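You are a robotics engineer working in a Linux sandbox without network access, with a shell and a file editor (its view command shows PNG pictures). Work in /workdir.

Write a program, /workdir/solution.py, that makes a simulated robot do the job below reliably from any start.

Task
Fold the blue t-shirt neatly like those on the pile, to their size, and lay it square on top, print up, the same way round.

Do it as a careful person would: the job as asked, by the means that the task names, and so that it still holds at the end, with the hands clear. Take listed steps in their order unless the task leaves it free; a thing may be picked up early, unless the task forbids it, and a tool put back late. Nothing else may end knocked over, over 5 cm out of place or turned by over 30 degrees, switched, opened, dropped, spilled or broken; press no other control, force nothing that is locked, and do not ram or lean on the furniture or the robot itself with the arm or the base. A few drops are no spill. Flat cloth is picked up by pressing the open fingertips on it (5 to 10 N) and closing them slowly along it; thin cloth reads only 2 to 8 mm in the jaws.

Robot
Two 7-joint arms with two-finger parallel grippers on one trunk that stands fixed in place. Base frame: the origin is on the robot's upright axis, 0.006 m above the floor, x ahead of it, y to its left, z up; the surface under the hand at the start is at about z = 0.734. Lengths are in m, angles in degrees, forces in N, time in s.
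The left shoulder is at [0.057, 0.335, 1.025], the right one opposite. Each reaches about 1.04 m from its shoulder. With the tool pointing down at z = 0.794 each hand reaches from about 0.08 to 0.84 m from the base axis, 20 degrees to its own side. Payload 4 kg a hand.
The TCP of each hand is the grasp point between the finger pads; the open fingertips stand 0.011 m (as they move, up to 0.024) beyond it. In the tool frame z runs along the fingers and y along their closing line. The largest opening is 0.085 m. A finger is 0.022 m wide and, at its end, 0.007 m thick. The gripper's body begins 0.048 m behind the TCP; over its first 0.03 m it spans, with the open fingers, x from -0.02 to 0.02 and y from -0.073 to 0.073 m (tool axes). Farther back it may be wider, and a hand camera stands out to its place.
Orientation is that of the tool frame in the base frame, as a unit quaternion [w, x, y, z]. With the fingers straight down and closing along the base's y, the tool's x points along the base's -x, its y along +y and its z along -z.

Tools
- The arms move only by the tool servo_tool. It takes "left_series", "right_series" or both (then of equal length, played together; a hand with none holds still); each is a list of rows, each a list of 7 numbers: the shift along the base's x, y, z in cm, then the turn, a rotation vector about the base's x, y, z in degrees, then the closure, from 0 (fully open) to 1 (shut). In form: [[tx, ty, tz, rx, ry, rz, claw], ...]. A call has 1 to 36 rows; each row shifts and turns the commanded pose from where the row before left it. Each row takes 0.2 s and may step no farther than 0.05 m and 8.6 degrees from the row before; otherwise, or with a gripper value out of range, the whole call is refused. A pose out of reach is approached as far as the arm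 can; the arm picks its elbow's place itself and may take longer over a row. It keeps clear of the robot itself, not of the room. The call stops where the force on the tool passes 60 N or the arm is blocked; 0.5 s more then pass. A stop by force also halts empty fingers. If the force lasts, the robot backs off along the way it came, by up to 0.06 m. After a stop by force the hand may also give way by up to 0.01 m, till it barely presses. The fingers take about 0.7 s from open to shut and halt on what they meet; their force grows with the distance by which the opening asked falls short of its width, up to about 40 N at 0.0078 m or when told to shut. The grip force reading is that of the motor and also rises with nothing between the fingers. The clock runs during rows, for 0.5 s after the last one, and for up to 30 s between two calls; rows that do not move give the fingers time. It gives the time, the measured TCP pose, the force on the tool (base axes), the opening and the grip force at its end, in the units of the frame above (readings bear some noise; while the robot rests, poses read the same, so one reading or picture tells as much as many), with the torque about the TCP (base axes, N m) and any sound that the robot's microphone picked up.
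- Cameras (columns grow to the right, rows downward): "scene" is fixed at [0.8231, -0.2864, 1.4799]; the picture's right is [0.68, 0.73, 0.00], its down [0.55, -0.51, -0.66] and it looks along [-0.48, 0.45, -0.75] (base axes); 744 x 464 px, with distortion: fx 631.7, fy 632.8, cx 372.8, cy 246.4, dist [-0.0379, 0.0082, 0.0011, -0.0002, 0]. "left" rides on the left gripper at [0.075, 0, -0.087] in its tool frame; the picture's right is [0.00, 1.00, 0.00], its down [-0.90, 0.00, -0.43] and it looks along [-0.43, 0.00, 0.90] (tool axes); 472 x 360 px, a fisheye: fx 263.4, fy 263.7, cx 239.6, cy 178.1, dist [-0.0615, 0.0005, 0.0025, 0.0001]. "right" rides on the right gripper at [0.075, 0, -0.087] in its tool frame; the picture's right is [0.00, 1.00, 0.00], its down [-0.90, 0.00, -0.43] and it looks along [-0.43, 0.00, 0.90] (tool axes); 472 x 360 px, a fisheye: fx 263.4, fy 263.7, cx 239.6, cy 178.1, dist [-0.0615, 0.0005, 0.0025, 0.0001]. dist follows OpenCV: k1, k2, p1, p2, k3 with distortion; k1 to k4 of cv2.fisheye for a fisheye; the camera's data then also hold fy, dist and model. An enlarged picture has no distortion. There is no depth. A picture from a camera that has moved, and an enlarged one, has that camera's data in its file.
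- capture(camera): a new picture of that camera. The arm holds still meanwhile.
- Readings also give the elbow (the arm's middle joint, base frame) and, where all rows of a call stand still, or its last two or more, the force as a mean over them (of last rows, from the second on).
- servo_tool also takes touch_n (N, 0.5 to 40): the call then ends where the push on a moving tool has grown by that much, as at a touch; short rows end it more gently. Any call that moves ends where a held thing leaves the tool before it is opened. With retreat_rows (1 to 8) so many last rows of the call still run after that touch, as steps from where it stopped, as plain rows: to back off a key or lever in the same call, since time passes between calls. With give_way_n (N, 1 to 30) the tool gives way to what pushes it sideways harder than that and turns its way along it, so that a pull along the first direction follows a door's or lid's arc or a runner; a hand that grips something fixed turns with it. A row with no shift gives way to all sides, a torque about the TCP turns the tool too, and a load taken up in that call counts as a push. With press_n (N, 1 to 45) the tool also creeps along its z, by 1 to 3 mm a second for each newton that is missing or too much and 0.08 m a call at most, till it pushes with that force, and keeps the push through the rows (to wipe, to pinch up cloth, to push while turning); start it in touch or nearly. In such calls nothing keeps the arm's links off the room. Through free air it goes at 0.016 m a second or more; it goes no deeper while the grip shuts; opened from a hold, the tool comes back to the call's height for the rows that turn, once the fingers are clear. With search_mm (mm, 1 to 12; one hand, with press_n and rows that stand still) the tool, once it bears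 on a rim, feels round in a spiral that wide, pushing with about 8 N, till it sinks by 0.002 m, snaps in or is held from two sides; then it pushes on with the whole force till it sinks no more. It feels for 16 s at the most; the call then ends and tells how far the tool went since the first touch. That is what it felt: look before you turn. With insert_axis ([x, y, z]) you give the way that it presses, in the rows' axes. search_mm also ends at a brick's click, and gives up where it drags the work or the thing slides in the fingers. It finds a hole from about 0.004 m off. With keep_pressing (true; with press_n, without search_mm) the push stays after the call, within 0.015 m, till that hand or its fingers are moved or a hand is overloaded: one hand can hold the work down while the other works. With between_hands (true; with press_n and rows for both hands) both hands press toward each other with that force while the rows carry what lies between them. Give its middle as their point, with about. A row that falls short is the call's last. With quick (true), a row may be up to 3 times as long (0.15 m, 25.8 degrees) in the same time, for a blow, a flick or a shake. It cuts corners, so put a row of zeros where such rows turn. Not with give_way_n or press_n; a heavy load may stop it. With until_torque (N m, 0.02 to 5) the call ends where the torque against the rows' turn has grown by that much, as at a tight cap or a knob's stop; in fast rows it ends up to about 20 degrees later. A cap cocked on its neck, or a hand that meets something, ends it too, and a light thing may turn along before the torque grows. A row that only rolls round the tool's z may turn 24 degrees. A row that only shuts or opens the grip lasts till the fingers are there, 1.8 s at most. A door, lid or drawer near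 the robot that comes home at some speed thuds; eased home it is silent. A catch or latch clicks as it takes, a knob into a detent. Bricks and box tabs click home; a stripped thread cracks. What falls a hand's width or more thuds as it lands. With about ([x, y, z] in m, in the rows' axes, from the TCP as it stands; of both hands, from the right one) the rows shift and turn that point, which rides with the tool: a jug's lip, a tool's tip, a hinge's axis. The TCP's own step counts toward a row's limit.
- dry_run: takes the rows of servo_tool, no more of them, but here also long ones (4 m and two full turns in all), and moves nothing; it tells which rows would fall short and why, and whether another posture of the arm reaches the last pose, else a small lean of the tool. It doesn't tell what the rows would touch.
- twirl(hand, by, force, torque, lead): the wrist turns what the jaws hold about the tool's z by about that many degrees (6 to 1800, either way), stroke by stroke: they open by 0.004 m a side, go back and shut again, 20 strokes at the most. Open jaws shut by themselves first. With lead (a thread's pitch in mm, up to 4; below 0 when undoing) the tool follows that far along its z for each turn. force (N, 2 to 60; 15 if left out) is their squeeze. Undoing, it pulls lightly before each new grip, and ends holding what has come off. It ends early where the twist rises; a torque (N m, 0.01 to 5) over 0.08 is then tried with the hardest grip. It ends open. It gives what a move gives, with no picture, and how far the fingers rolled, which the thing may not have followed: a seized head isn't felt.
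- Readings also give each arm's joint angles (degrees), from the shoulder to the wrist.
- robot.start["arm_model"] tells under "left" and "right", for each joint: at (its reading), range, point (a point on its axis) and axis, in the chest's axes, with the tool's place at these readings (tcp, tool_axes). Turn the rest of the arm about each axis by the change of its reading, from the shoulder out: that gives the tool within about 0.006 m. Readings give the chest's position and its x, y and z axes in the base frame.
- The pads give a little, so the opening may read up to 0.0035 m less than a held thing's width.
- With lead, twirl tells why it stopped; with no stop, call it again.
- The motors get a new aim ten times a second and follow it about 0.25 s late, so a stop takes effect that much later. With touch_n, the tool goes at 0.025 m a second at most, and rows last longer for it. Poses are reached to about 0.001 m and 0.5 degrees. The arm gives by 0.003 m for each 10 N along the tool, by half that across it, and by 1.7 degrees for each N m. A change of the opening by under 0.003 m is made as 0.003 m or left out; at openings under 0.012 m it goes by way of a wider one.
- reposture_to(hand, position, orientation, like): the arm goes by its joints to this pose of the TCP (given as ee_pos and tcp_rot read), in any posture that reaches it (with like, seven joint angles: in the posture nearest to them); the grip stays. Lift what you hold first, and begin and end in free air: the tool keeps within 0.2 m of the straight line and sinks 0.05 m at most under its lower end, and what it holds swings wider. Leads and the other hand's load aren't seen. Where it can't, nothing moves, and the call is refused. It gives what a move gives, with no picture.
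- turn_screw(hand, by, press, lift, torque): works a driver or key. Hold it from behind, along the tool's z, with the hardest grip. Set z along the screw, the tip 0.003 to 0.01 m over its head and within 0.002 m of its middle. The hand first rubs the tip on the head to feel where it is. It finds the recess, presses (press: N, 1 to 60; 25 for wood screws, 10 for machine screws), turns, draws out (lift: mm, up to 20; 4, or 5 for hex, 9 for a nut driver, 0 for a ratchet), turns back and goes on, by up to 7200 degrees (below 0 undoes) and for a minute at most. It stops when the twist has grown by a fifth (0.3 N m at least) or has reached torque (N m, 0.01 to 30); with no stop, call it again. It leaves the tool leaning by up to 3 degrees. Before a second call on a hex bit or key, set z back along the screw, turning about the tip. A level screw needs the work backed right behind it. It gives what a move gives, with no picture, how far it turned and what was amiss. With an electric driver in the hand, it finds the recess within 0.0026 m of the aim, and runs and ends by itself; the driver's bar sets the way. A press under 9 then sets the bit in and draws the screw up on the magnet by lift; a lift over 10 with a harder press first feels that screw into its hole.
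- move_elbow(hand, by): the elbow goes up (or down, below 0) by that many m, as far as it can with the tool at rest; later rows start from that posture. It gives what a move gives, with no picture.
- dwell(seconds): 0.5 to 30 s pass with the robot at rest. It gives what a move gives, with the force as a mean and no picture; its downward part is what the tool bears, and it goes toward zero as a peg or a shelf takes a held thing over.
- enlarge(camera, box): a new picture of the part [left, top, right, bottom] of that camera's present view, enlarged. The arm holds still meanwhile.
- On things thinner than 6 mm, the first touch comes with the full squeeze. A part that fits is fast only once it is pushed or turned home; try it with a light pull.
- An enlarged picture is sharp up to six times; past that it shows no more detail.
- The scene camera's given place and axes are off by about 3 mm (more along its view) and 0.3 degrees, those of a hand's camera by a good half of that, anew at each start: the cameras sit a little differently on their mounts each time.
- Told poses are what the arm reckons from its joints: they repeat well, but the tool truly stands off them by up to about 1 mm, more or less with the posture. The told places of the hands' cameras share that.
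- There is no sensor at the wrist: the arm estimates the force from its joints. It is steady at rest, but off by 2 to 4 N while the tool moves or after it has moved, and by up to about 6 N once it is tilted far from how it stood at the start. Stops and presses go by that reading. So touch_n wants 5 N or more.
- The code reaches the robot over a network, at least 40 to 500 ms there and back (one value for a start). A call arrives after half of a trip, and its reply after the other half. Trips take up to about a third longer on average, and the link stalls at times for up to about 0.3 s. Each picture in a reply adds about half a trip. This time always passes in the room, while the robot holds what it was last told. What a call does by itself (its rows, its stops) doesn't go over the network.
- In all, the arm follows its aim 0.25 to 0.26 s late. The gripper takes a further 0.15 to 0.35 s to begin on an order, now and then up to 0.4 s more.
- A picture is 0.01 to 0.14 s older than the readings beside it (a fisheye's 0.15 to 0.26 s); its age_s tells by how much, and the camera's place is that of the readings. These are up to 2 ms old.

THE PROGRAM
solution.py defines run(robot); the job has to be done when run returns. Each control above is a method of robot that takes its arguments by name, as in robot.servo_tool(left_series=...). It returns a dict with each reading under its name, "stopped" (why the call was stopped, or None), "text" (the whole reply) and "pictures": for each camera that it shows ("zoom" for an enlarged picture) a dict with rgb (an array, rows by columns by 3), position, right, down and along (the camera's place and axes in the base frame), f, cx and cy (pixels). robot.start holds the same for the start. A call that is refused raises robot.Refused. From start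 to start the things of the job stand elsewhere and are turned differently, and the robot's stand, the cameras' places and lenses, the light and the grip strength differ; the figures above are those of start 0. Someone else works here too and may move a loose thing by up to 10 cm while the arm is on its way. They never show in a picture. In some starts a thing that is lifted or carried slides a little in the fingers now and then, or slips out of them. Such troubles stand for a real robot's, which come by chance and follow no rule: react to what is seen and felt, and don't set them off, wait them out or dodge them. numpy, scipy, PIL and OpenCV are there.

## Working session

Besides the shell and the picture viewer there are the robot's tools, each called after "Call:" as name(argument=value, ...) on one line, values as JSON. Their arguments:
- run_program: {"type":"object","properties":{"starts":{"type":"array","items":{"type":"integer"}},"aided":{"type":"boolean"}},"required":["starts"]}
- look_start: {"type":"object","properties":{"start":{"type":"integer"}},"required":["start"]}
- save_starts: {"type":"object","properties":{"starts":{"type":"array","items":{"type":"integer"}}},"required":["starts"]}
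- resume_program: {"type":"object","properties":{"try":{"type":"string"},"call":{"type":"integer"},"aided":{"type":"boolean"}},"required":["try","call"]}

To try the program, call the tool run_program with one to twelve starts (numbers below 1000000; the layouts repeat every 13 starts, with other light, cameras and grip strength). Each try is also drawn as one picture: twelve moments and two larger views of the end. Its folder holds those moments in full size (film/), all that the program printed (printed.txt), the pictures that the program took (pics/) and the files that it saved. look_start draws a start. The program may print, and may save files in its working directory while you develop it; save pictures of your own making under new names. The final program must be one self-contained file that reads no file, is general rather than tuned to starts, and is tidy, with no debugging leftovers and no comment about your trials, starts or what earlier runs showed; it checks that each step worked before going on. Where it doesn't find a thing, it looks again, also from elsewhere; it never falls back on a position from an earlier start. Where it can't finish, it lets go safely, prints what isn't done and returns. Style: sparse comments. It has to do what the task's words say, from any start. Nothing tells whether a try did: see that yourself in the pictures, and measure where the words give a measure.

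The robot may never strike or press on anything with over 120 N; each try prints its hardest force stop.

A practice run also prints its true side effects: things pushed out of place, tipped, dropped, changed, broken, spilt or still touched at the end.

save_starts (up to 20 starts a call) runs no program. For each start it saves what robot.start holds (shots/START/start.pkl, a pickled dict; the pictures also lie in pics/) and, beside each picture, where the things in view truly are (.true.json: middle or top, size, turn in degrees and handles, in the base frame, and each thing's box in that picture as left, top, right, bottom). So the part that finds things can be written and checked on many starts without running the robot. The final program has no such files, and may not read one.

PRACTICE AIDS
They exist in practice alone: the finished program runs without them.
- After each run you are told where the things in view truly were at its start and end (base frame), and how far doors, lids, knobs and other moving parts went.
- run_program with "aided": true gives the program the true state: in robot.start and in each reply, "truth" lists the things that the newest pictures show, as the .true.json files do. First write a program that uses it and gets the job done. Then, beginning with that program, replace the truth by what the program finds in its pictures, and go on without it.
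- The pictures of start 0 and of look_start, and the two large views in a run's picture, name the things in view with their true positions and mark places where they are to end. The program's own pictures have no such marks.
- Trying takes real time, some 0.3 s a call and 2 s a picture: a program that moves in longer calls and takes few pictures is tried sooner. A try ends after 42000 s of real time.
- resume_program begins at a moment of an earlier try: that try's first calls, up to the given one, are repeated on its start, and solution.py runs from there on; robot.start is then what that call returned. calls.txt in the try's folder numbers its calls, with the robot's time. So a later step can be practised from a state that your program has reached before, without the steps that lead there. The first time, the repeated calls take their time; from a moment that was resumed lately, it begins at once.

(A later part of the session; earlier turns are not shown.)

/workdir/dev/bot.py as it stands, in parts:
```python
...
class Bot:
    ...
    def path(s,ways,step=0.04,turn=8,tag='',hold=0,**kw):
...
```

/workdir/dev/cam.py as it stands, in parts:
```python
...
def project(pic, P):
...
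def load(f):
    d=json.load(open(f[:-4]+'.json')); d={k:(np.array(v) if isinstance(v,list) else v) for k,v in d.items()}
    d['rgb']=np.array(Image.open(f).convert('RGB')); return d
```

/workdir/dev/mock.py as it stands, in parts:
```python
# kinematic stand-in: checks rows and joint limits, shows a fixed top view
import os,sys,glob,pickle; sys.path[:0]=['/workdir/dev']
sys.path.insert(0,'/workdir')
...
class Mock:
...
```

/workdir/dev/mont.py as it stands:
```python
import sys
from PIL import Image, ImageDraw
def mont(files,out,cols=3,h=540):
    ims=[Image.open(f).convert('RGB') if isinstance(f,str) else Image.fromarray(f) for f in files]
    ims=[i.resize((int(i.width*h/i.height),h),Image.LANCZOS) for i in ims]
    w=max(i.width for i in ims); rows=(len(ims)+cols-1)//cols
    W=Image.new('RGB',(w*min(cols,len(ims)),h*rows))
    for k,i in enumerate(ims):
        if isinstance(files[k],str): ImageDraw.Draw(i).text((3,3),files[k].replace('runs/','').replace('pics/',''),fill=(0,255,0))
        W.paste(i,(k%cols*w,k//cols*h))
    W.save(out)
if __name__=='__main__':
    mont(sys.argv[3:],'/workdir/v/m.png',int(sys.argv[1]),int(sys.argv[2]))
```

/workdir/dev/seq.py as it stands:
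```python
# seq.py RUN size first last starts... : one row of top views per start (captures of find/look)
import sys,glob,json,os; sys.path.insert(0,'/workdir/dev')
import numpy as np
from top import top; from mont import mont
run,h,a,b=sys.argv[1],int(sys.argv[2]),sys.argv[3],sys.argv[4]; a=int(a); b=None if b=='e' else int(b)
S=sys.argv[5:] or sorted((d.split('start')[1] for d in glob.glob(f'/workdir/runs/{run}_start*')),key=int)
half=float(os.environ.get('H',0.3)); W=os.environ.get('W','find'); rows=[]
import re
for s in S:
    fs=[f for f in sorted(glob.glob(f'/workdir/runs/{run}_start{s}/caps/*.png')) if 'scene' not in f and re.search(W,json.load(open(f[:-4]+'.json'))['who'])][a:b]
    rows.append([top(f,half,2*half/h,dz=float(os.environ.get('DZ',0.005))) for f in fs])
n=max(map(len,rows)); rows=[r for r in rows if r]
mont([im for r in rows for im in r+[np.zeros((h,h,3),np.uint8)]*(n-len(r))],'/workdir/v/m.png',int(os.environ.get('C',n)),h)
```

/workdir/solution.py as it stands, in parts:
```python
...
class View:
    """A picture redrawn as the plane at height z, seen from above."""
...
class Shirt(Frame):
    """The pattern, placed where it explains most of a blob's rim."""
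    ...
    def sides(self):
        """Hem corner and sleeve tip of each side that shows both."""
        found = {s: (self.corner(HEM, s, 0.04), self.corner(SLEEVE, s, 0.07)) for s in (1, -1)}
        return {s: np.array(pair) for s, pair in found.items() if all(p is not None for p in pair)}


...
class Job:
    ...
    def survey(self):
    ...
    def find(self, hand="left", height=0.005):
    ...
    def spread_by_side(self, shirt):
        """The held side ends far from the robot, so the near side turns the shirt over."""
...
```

View /workdir/v/m.png

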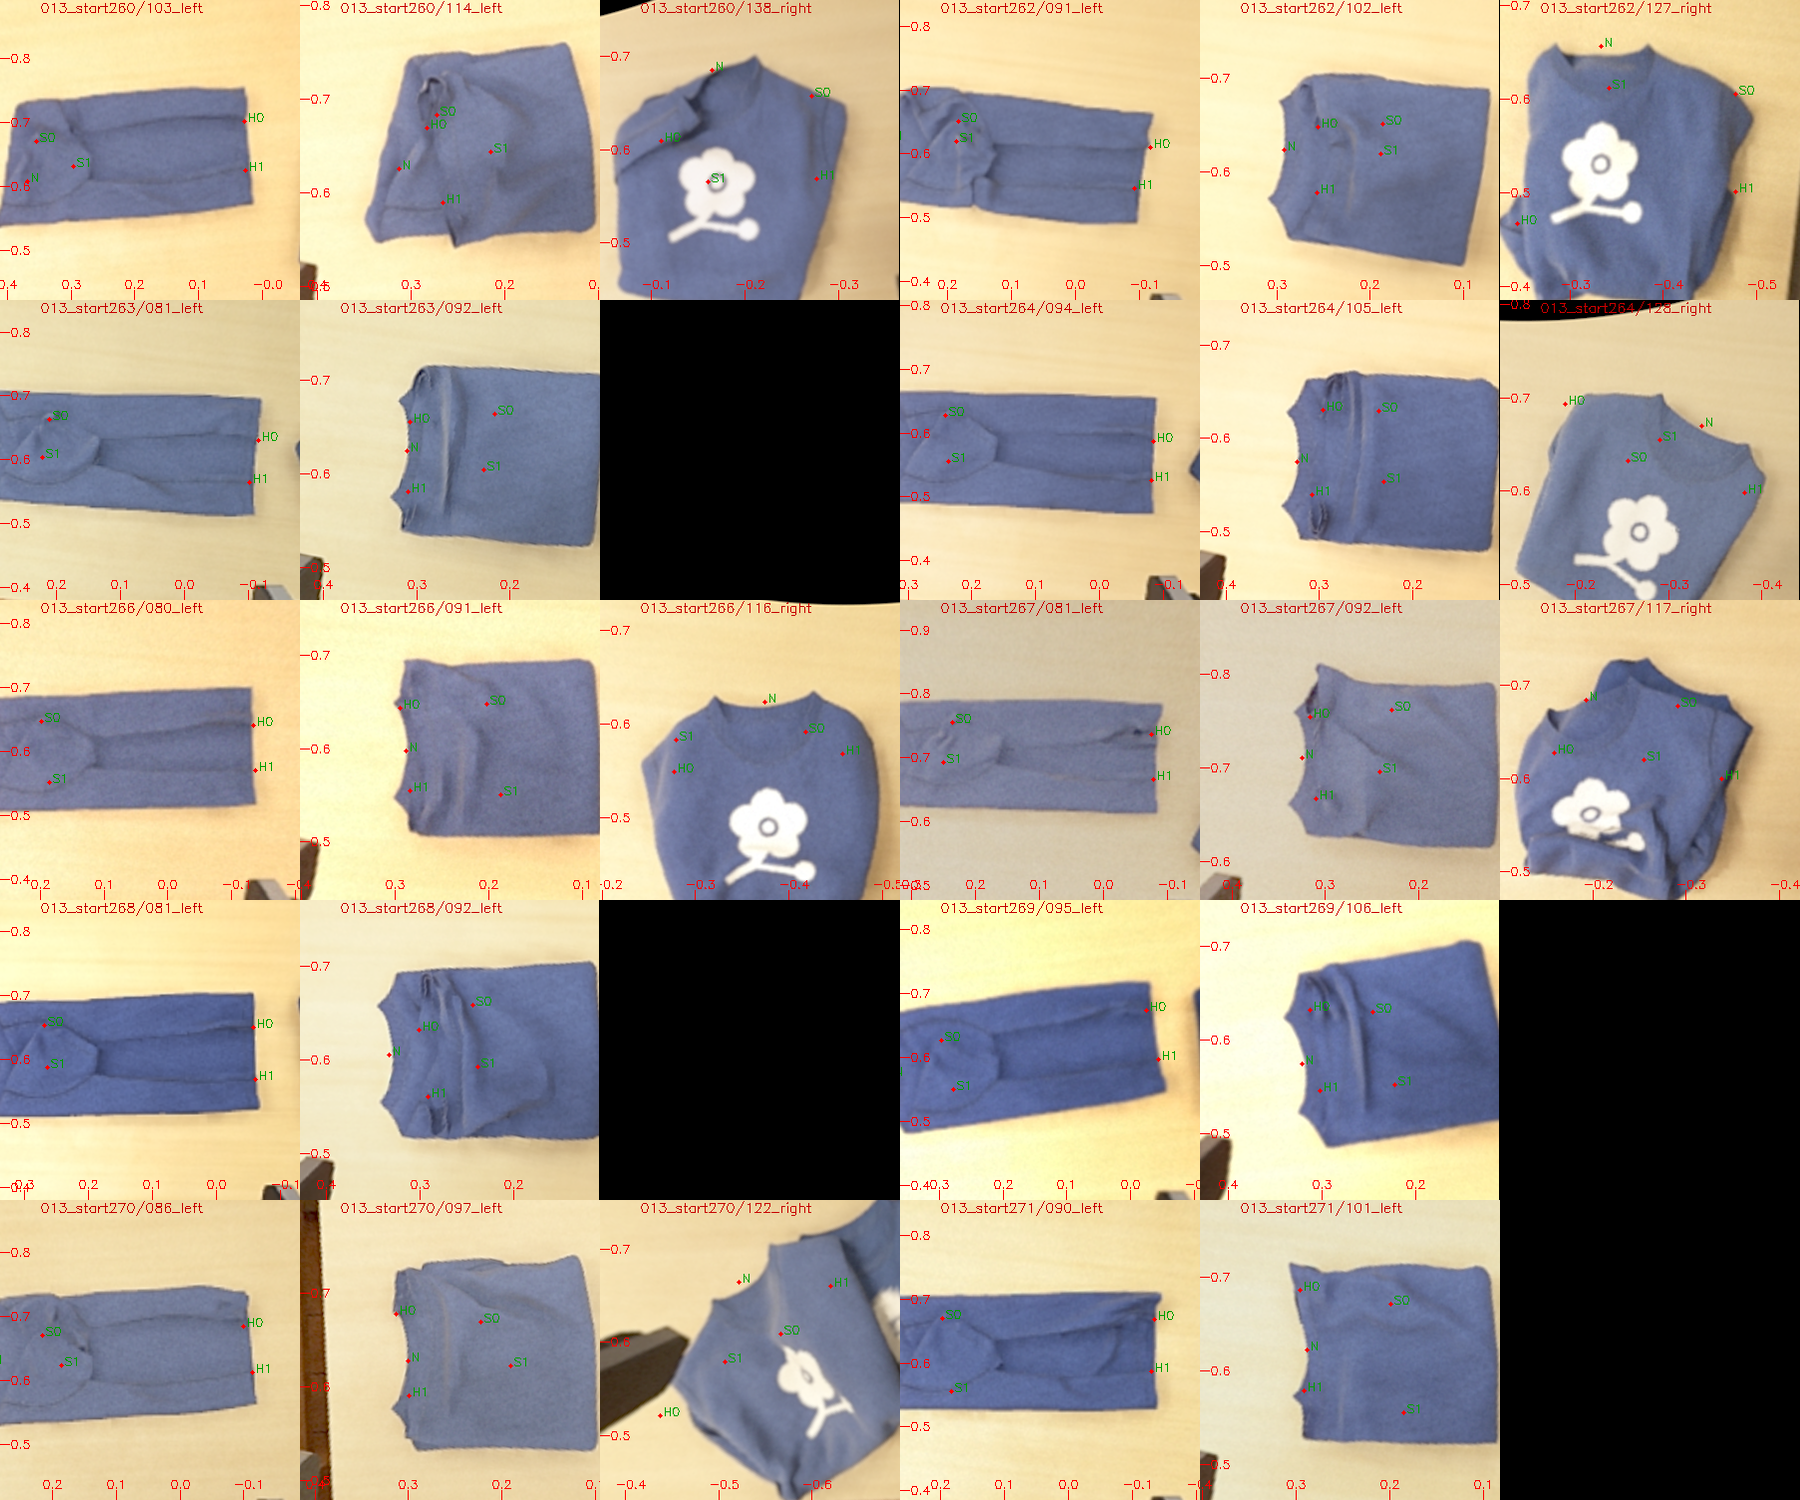

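```bash
cd /workdir && sed -i 's/        if tr: c=np.array(tr\[0\].get("middle".*/        if 0: pass/' dev/top.py && python3 - <<'PY'
import sys,glob,json; sys.path.insert(0,'dev')
from mont import mont
import numpy as np, sol
from cam import load
from PIL import Image
ims=[]
for s in [263,264,266,269,271,268]:
    fs=[f for f in sorted(glob.glob(f'runs/013_start{s}/caps/*.png')) if json.load(open(f[:-4]+'.json'))['who'].startswith('stack/view')]
    for f in fs:
        p=load(f); im=Image.open(f).convert('RGB'); tr=[t for t in json.loads(p['truth']) or [] if 'neck' in t]
        if 'scene' in f and tr:
            u,v,_=sol.project(p,np.array(tr[0]['own_corners']).mean(0)+[0,0,0.07]); u=float(u);v=float(v); im=im.crop((u-170,v-130,u+170,v+130))
        else: im=im.resize((472,360))
        ims.append(np.array(im))
        if tr: print(s,f[-13:],tr[0]['own_corners'],tr[0]['neck'])
mont(ims,'v/m.png',6,250)
PY
grep "stack/" runs/013_start263/log.txt | cut -c1-230
```

```text
263 105_scene.png [[0.728, 0.252, 0.856], [0.554, 0.292, 0.849], [0.578, 0.233, 0.811], [0.721, 0.258, 0.799]] [0.601, 0.205, 0.766]
263 107_right.png [[0.65, -0.133, 0.852], [0.695, -0.343, 0.836], [0.73, -0.286, 0.815], [0.668, -0.182, 0.794]] [0.752, -0.253, 0.769]
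263 109_scene.png [[0.547, -0.173, 0.734], [0.681, -0.341, 0.772], [0.693, -0.282, 0.755], [0.66, -0.186, 0.736]] [0.727, -0.246, 0.733]
264 116_scene.png [[0.676, 0.232, 0.846], [0.505, 0.247, 0.845], [0.623, 0.241, 0.886], [0.565, 0.235, 0.873]] [0.569, 0.208, 0.809]
264 118_right.png [[0.783, -0.232, 0.841], [0.696, -0.403, 0.844], [0.74, -0.314, 0.876], [0.75, -0.34, 0.849]] [0.764, -0.369, 0.812]
264 120_scene.png [[0.715, -0.196, 0.748], [0.633, -0.392, 0.779], [0.667, -0.271, 0.789], [0.689, -0.305, 0.779]] [0.687, -0.341, 0.749]
266 104_scene.png [[0.684, 0.242, 0.856], [0.507, 0.234, 0.868], [0.578, 0.204, 0.856], [0.667, 0.221, 0.833]] [0.587, 0.184, 0.803]
266 106_right.png [[0.641, -0.272, 0.841], [0.662, -0.452, 0.85], [0.677, -0.413, 0.844], [0.659, -0.297, 0.83]] [0.701, -0.378, 0.802]
266 108_scene.png [[0.59, -0.274, 0.771], [0.603, -0.456, 0.782], [0.63, -0.418, 0.78], [0.618, -0.286, 0.764]] [0.648, -0.377, 0.744]
269 117_scene.png [[0.671, 0.261, 0.837], [0.526, 0.236, 0.831], [0.622, 0.241, 0.878], [0.572, 0.223, 0.877]] [0.592, 0.22, 0.805]
269 119_right.png [[0.763, -0.06, 0.832], [0.781, -0.267, 0.827], [0.78, -0.183, 0.86], [0.783, -0.144, 0.85]] [0.8, -0.184, 0.812]
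269 121_scene.png [[0.693, -0.056, 0.751], [0.741, -0.277, 0.769], [0.713, -0.186, 0.792], [0.723, -0.145, 0.788]] [0.741, -0.191, 0.754]
271 114_scene.png [[0.708, 0.271, 0.841], [0.507, 0.236, 0.856], [0.556, 0.215, 0.827], [0.64, 0.224, 0.834]] [0.618, 0.186, 0.796]
271 116_right.png [[0.628, -0.317, 0.829], [0.722, -0.52, 0.843], [0.731, -0.466, 0.833], [0.683, -0.363, 0.828]] [0.742, -0.397, 0.801]
271 118_scene.png [[0.625, -0.341, 0.773], [0.658, -0.558, 0.741], [0.69, -0.479, 0.765], [0.66, -0.381, 0.78]] [0.687, -0.409, 0.743]
268 105_scene.png [[0.719, 0.283, 0.925], [0.518, 0.246, 0.929], [0.575, 0.261, 0.876], [0.616, 0.263, 0.902]] [0.643, 0.222, 0.848]
268 107_right.png [[0.732, -0.096, 0.902], [0.791, -0.302, 0.9], [0.78, -0.242, 0.865], [0.762, -0.191, 0.88]] [0.806, -0.185, 0.836]
268 109_scene.png [[0.58, -0.123, 0.753], [0.646, -0.341, 0.769], [0.737, -0.246, 0.789], [0.676, -0.202, 0.791]] [0.734, -0.175, 0.775]
#93 stack/step_aside t=229.5 real=1661 L[0.55  0.549 1.25 ] F[ 0 -1 -2] w84.9 g0 q1,32 e-0.34 
#94 stack/look t=231.4 real=1662 R[ 0.51  -0.299  1.061] F[1 0 3] w85.2 g0 q4,2 e-0.33 
#95 stack/look t=232.4 real=1663 e-0.33 
#96 cap right stack/look/view ([[0.656, 0.307, 0.738], [0.581, 0.309, 0.738], [0.664, 0.216, 0.749], [0.604, 0.228, 0.747]], [0.625, 0.31, 0.733], 0.26)
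#97 stack/park t=235.4 real=1666 L[0.489 0.109 1.271] F[ 0 -1 -1] w84.9 g0 q-21,-37 R[ 0.501 -0.222  1.269] F[ 0 -1 -1] w85.2 g0 q-2,-18 e-0.33 
#98 stack/pinch t=239.1 real=1669 L[0.708 0.122 0.897] F[ 0 -1  0] w35.7 g0 q-75,64 R[0.522 0.123 0.894] F[0 0 1] w36.3 g0 q32,-111 e-0.08 
#99 stack/pinch/raise_elbow/reposture t=243.3 real=1672 L[0.708 0.123 0.897] F[-1 -1 -2] w35.7 g0 q-1,83 e-0.08 
#100 stack/pinch/raise_elbow/reposture t=246.3 real=1673 R[0.52  0.124 0.895] F[-1 -1  1] w36.3 g0 q2,-131 e-0.14 
#101 stack/pinch t=248.6 real=1698 L[0.71  0.131 0.764] F[0 0 1] w36.0 g0 q-11,96 R[0.521 0.132 0.763] F[1 1 3] w36.3 g1 q11,-140 e-0.03 
#102 stack/pinch t=249.9 real=1722 L[0.71  0.13  0.762] F[-2  0  4] w36.0 g1 q-11,96 R[0.522 0.132 0.762] F[ 0 -2  7] w36.9 g1 q11,-141 e-0.03 
#103 stack/pinch t=251.7 real=1762 L[0.694 0.132 0.764] F[3 0 8] w3.6 g9 q-11,99 R[0.538 0.133 0.763] F[-3  0  7] w2.4 g10 q10,-139 e-0.04 
#104 stack/follow t=254.7 real=1816 L[0.693 0.228 1.032] F[-1  0 -1] w3.3 g8 q-7,92 R[0.544 0.221 1.033] F[ 0  0 -1] w2.4 g10 q6,-133 e-0.10 
#105 cap scene stack/view ([[0.728, 0.252, 0.856], [0.554, 0.292, 0.849], [0.578, 0.233, 0.811], [0.721, 0.258, 0.799]], [0.601, 0.205, 0.766], 0.18)
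#106 stack/follow t=259.1 real=1900 L[ 0.674 -0.166  1.033] F[ 0  1 -1] w3.3 g8 q26,-54 R[ 0.733 -0.31   1.033] F[2 0 1] w2.4 g9 q-19,21 e-0.38 
#107 cap right stack/view ([[0.65, -0.133, 0.852], [0.695, -0.343, 0.836], [0.73, -0.286, 0.815], [0.668, -0.182, 0.794]], [0.752, -0.253, 0.769], 0.19)
#108 stack/follow t=262.9 real=1989 L[ 0.497 -0.238  0.888] F[ 0 -1 -1] w3.3 g8 q39,-79 R[ 0.554 -0.381  0.885] F[0 0 1] w2.4 g9 q-34,44 e-0.49 
#109 cap scene stack/view ([[0.547, -0.173, 0.734], [0.681, -0.341, 0.772], [0.693, -0.282, 0.755], [0.66, -0.186, 0.736]], [0.727, -0.246, 0.733], 0.35)
#110 stack/follow t=265.6 real=2067 L[ 0.448 -0.257  0.841] F[-1  1 -1] w3.3 g8 q43,-88 R[ 0.504 -0.387  0.839] F[0 0 2] w2.4 g9 q-44,57 e-0.56 stopped in row 6 (right hand): the arm was blocked (upper arm on something outside); t
```

View /workdir/v/m.png

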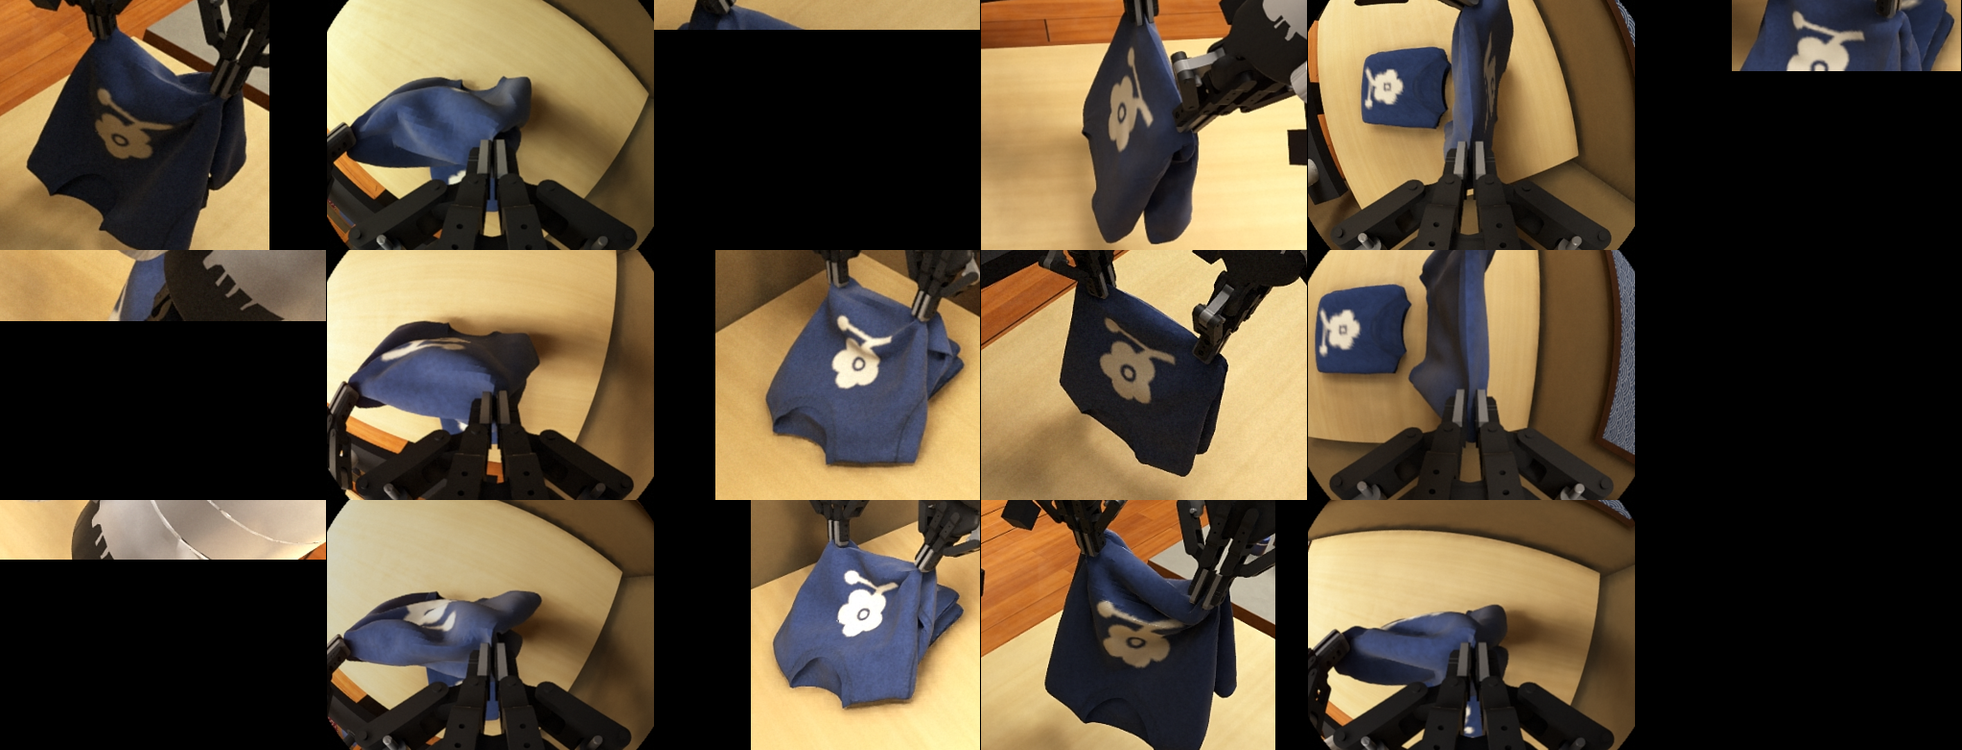

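```bash
cd /workdir && W=flatten C=10 python3 dev/seq.py 013 190 1 6; for s in 260 261 262 263 264 265 266 267 268 269 270 271; do echo $s $(grep -c "^shirt" runs/013_start$s/log.txt) $(grep -c SLIPPED runs/013_start$s/log.txt) $(grep -c REFUSED runs/013_start$s/log.txt) $(grep "^shirt" runs/013_start$s/log.txt | tail -1) $(grep "^parcel" runs/013_start$s/log.txt); done; grep -v "^  \|Trace" runs/013_start261/log.txt | tail -6 | cut -c1-250;  grep -v "^  \|Trace" runs/013_start265/log.txt | tail -9 | cut -c1-250; grep "^pile" runs/013_start268/log.txt
```

```text
260 7 0 0 shirt 0.9 0.74 False 2 [0.063 0.01 0.007 0.041] parcel [ 0.021 -0.018] 3.7 [0.255 0.192 0.831]
261 5 0 0 shirt 0.73 0.63 True 1 [0.006 0.191 0.008 0.046]
262 6 0 0 shirt 0.94 0.7 False 2 [0.006 0.031 0.015 0.025] parcel [0. 0.002] -2.2 [0.225 0.187 0.908]
263 5 0 0 shirt 1.02 0.94 False 2 [0.005 0.006 0.015 0.006] parcel [ 0.002 -0.003] -0.2 [0.222 0.185 0.927]
264 6 0 0 shirt 1.0 0.96 False 2 [0.004 0.006 0.011 0.008] parcel [ 0.011 -0.001] -0.4 [0.229 0.183 0.919]
265 5 0 0 shirt 1.03 0.94 False 2 [0.007 0.005 0.013 0.008]
266 5 0 0 shirt 1.02 0.95 False 2 [0.004 0.009 0.012 0.01 ] parcel [ 0.001 -0.001] -0.1 [0.222 0.187 0.926]
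267 5 0 0 shirt 1.02 0.94 False 2 [0.005 0.008 0.016 0.004] parcel [ 0.012 -0.001] -3.1 [0.226 0.173 0.866]
268 5 0 0 shirt 1.02 0.95 False 2 [0.006 0.007 0.015 0.005] parcel [ 0.012 -0.004] -0.3 [0.24 0.183 0.908]
269 6 0 0 shirt 1.01 0.96 False 2 [0.004 0.005 0.008 0.013] parcel [0.01 0.004] 0.7 [0.228 0.193 0.916]
270 5 0 0 shirt 0.98 0.85 False 2 [0.02 0.01 0.01 0.03] parcel [-0.001 0.002] -4.4 [0.221 0.202 0.896]
271 6 0 0 shirt 1.03 0.92 False 2 [0.008 0.005 0.012 0.009] parcel [ 0.005 -0.001] 0.3 [0.224 0.188 0.904]
#66 flatten/spread_by_side/spread/pinch t=186.1 real=1309 L[ 0.593 -0.103  0.777] F[ 0 -1  6] w43.2 g0 q-10,3 R[0.314 0.008 0.775] F[ 1 -1  4] w42.8 g1 q-12,-109 e-0.13 
#67 flatten/spread_by_side/spread/pinch t=187.7 real=1323 L[ 0.593 -0.103  0.777] F[ 0 -1  6] w43.2 g1 q-10,3 R[0.315 0.008 0.775] F[ 1 -1  5] w42.8 g1 q-12,-109 e-0.13 
offsets [3.5 1.5] [14, 9]
#68 flatten/spread_by_side/spread/pinch t=189.8 real=1348 L[ 0.608 -0.089  0.779] F[-2  0  6] w4.1 g4 q-11,5 R[0.322 0.028 0.777] F[-1 -2  9] w4.1 g6 q-12,-108 e-0.12 
#69 flatten/spread_by_side/spread/follow t=195.0 real=1439 L[ 0.4   -0.103  1.149] F[-2 -1  2] w4.1 g4 q-82,-6 R[0.3   0.177 1.195] F[-2  1  3] w2.7 g3 q-1,-164 e-0.24 stopped in row 10 (left hand): the arm was blocked (arm near the other arm); the c
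<run_path>.Failure: stopped in row 10 (left hand): the arm was blocked (arm near the other arm); the commanded pose is now the measured one
#63 cap left flatten/find/view ([[0.713, -0.131, 0.758], [0.407, -0.112, 0.753], [0.338, 0.228, 0.747], [0.825, 0.199, 0.753]], [0.589, 0.3, 0.747], 1.0)
shirt 1.03 0.94 False 2 [0.007 0.005 0.013 0.008]
work 9 {'right': (266, array([0., 0.]), array([29., -4.])), 'left': (114, array([ 10., -22.]), array([ 28., -17.]))}
#64 fold_side/fold/work/pinch t=178.0 real=1231 L[0.822 0.211 0.908] F[ 0  0 -1] w36.0 g0 q-29,59 R[ 0.718 -0.107  0.91 ] F[ 0  0 -2] w36.0 g0 q-15,63 e-0.24 
#65 fold_side/fold/work/pinch t=179.9 real=1238 L[0.824 0.212 0.772] F[0 0 1] w36.0 g0 q-30,64 R[ 0.72  -0.106  0.77 ] F[-2  0  3] w36.0 g0 q-14,62 e-0.23 
#66 fold_side/fold/work/pinch t=181.4 real=1255 L[0.824 0.212 0.772] F[-2  1  6] w36.4 g1 q-30,64 R[ 0.72  -0.106  0.77 ] F[-2  0  6] w36.0 g0 q-14,63 e-0.23 
offsets [2.4 1.7] [0, 24]
#67 fold_side/fold/work/pinch t=183.4 real=1281 L[0.808 0.205 0.773] F[2 2 5] w0.0 g31 q-30,63 R[ 0.701 -0.104  0.771] F[ 2 -1  2] w2.4 g7 q-14,61 e-0.23 
<run_path>.Slipped: the cloth is not in the fingers
pile 0.03674166173897442 [ 0.615 -0.235] 9.973438950447672 0.22493962138477322 0.18487870507526438
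pile [ 0.614 -0.236] 9.977109837320825 0.22231931267889632 0.1816217232095222
```

View /workdir/v/m.png

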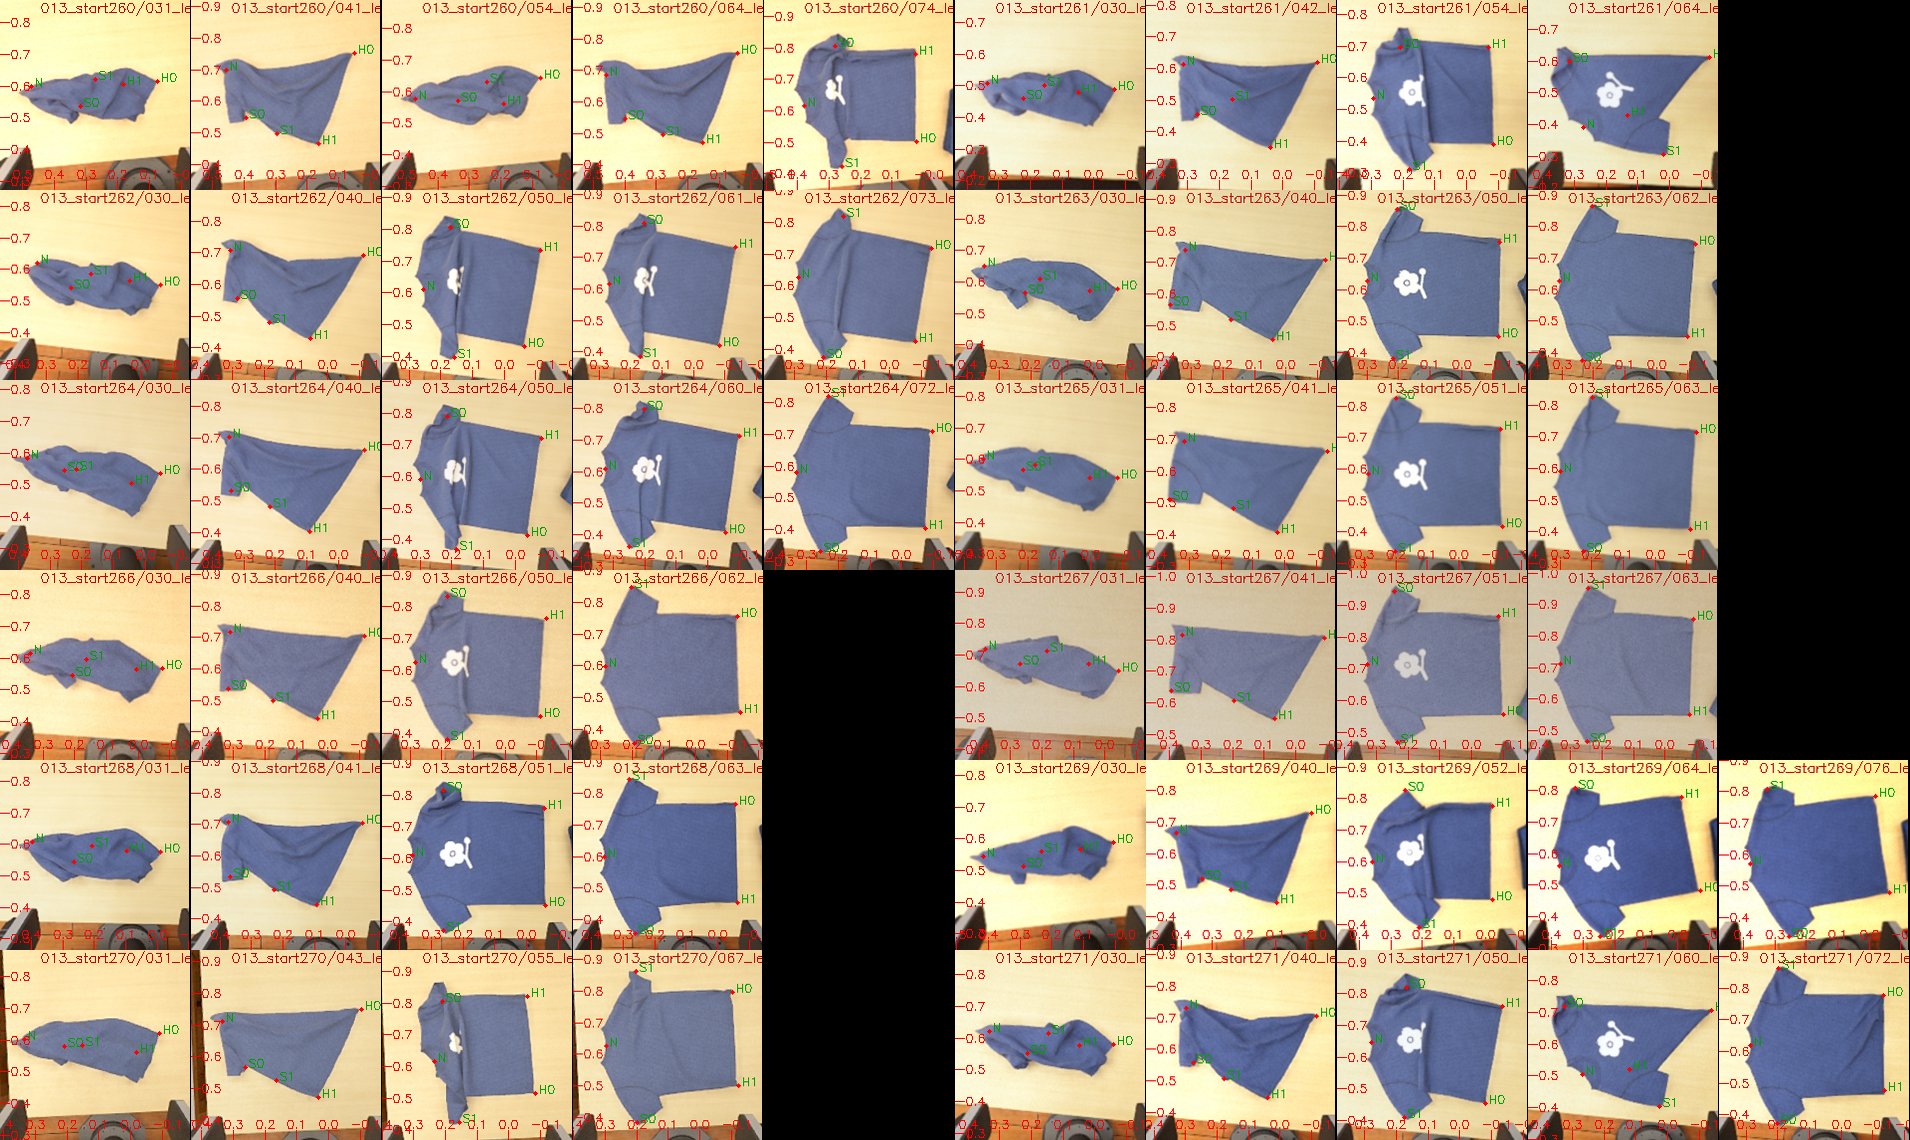

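```bash
cd /workdir && grep "^spread\|^draw\|^work" runs/013_start261/log.txt | cut -c1-60; grep -h "^spread" runs/013_start2*/log.txt | awk '{printf "%s ",$2}'; echo; cat > dev/t6.py <<'E'
import sys,glob,json; sys.path[:0]=['/workdir/dev','/workdir']
import numpy as np, solution
from solution import *
from mock import Mock
from cam import load
np.set_printoptions(precision=2,suppress=True,linewidth=200)
solution.common_height=lambda *a:0.78
m=Mock(1); j=Job(m); m.job=j; j.survey()
p=load('/workdir/runs/013_start261/caps/064_left.png'); j.rig.view=lambda h,z=0.005:View(p,p['z']+z)
sh=Shirt(j.find()); print(sh.sides(),sh.angle)
old=j.rig.postures
def f(t,y):
    c,s=old(t,y); print(list(t),np.round(y),round(c),[round(k.turn[-1]) for k in t.values()]); return c,s
j.rig.postures=f; j.spread_by_side(sh)
E
python3 dev/t6.py
```

```text
draw_out 6.948533626773237
spread 48 ['left', 'right']
spread 209 ['right', 'left']
spread 49 ['left', 'right']
spread 202 ['left', 'right']
19 19 98 104 48 209 49 202 15 95 106 97 14 78 80 16 114 122 118 18 111 115 17 92 94 19 61 62 19 109 108 26 122 133 127 20 87 88 16 86 20 87 
pile 0.03989176470588296 [ 0.44 -0.38] -2.337458194072724 0.22442460915627832 0.18851441460651314
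{1: array([[ 0.61, -0.12],
       [ 0.31,  0.01]])} 142.17906747162988
['left', 'right'] [142. 322.] 289 [-54, -54]
['left', 'right'] [142. 142.] 255 [-54, -54]
['right', 'left'] [322. 322.] 214 [-54, -54]
['right', 'left'] [322. 142.] 201 [-54, -54]
['right', 'left'] [142. 322.] 214 [-54, -54]
['right', 'left'] [142. 142.] 202 [-54, -54]
spread 202 ['right', 'left']
offsets [1. 1.] [0, 1]
  LIMIT spread_by_side/spread/follow left 3 [ 16. -20. -11.  78.  -3. 117.  65.] [0.18 0.24 1.27]
```

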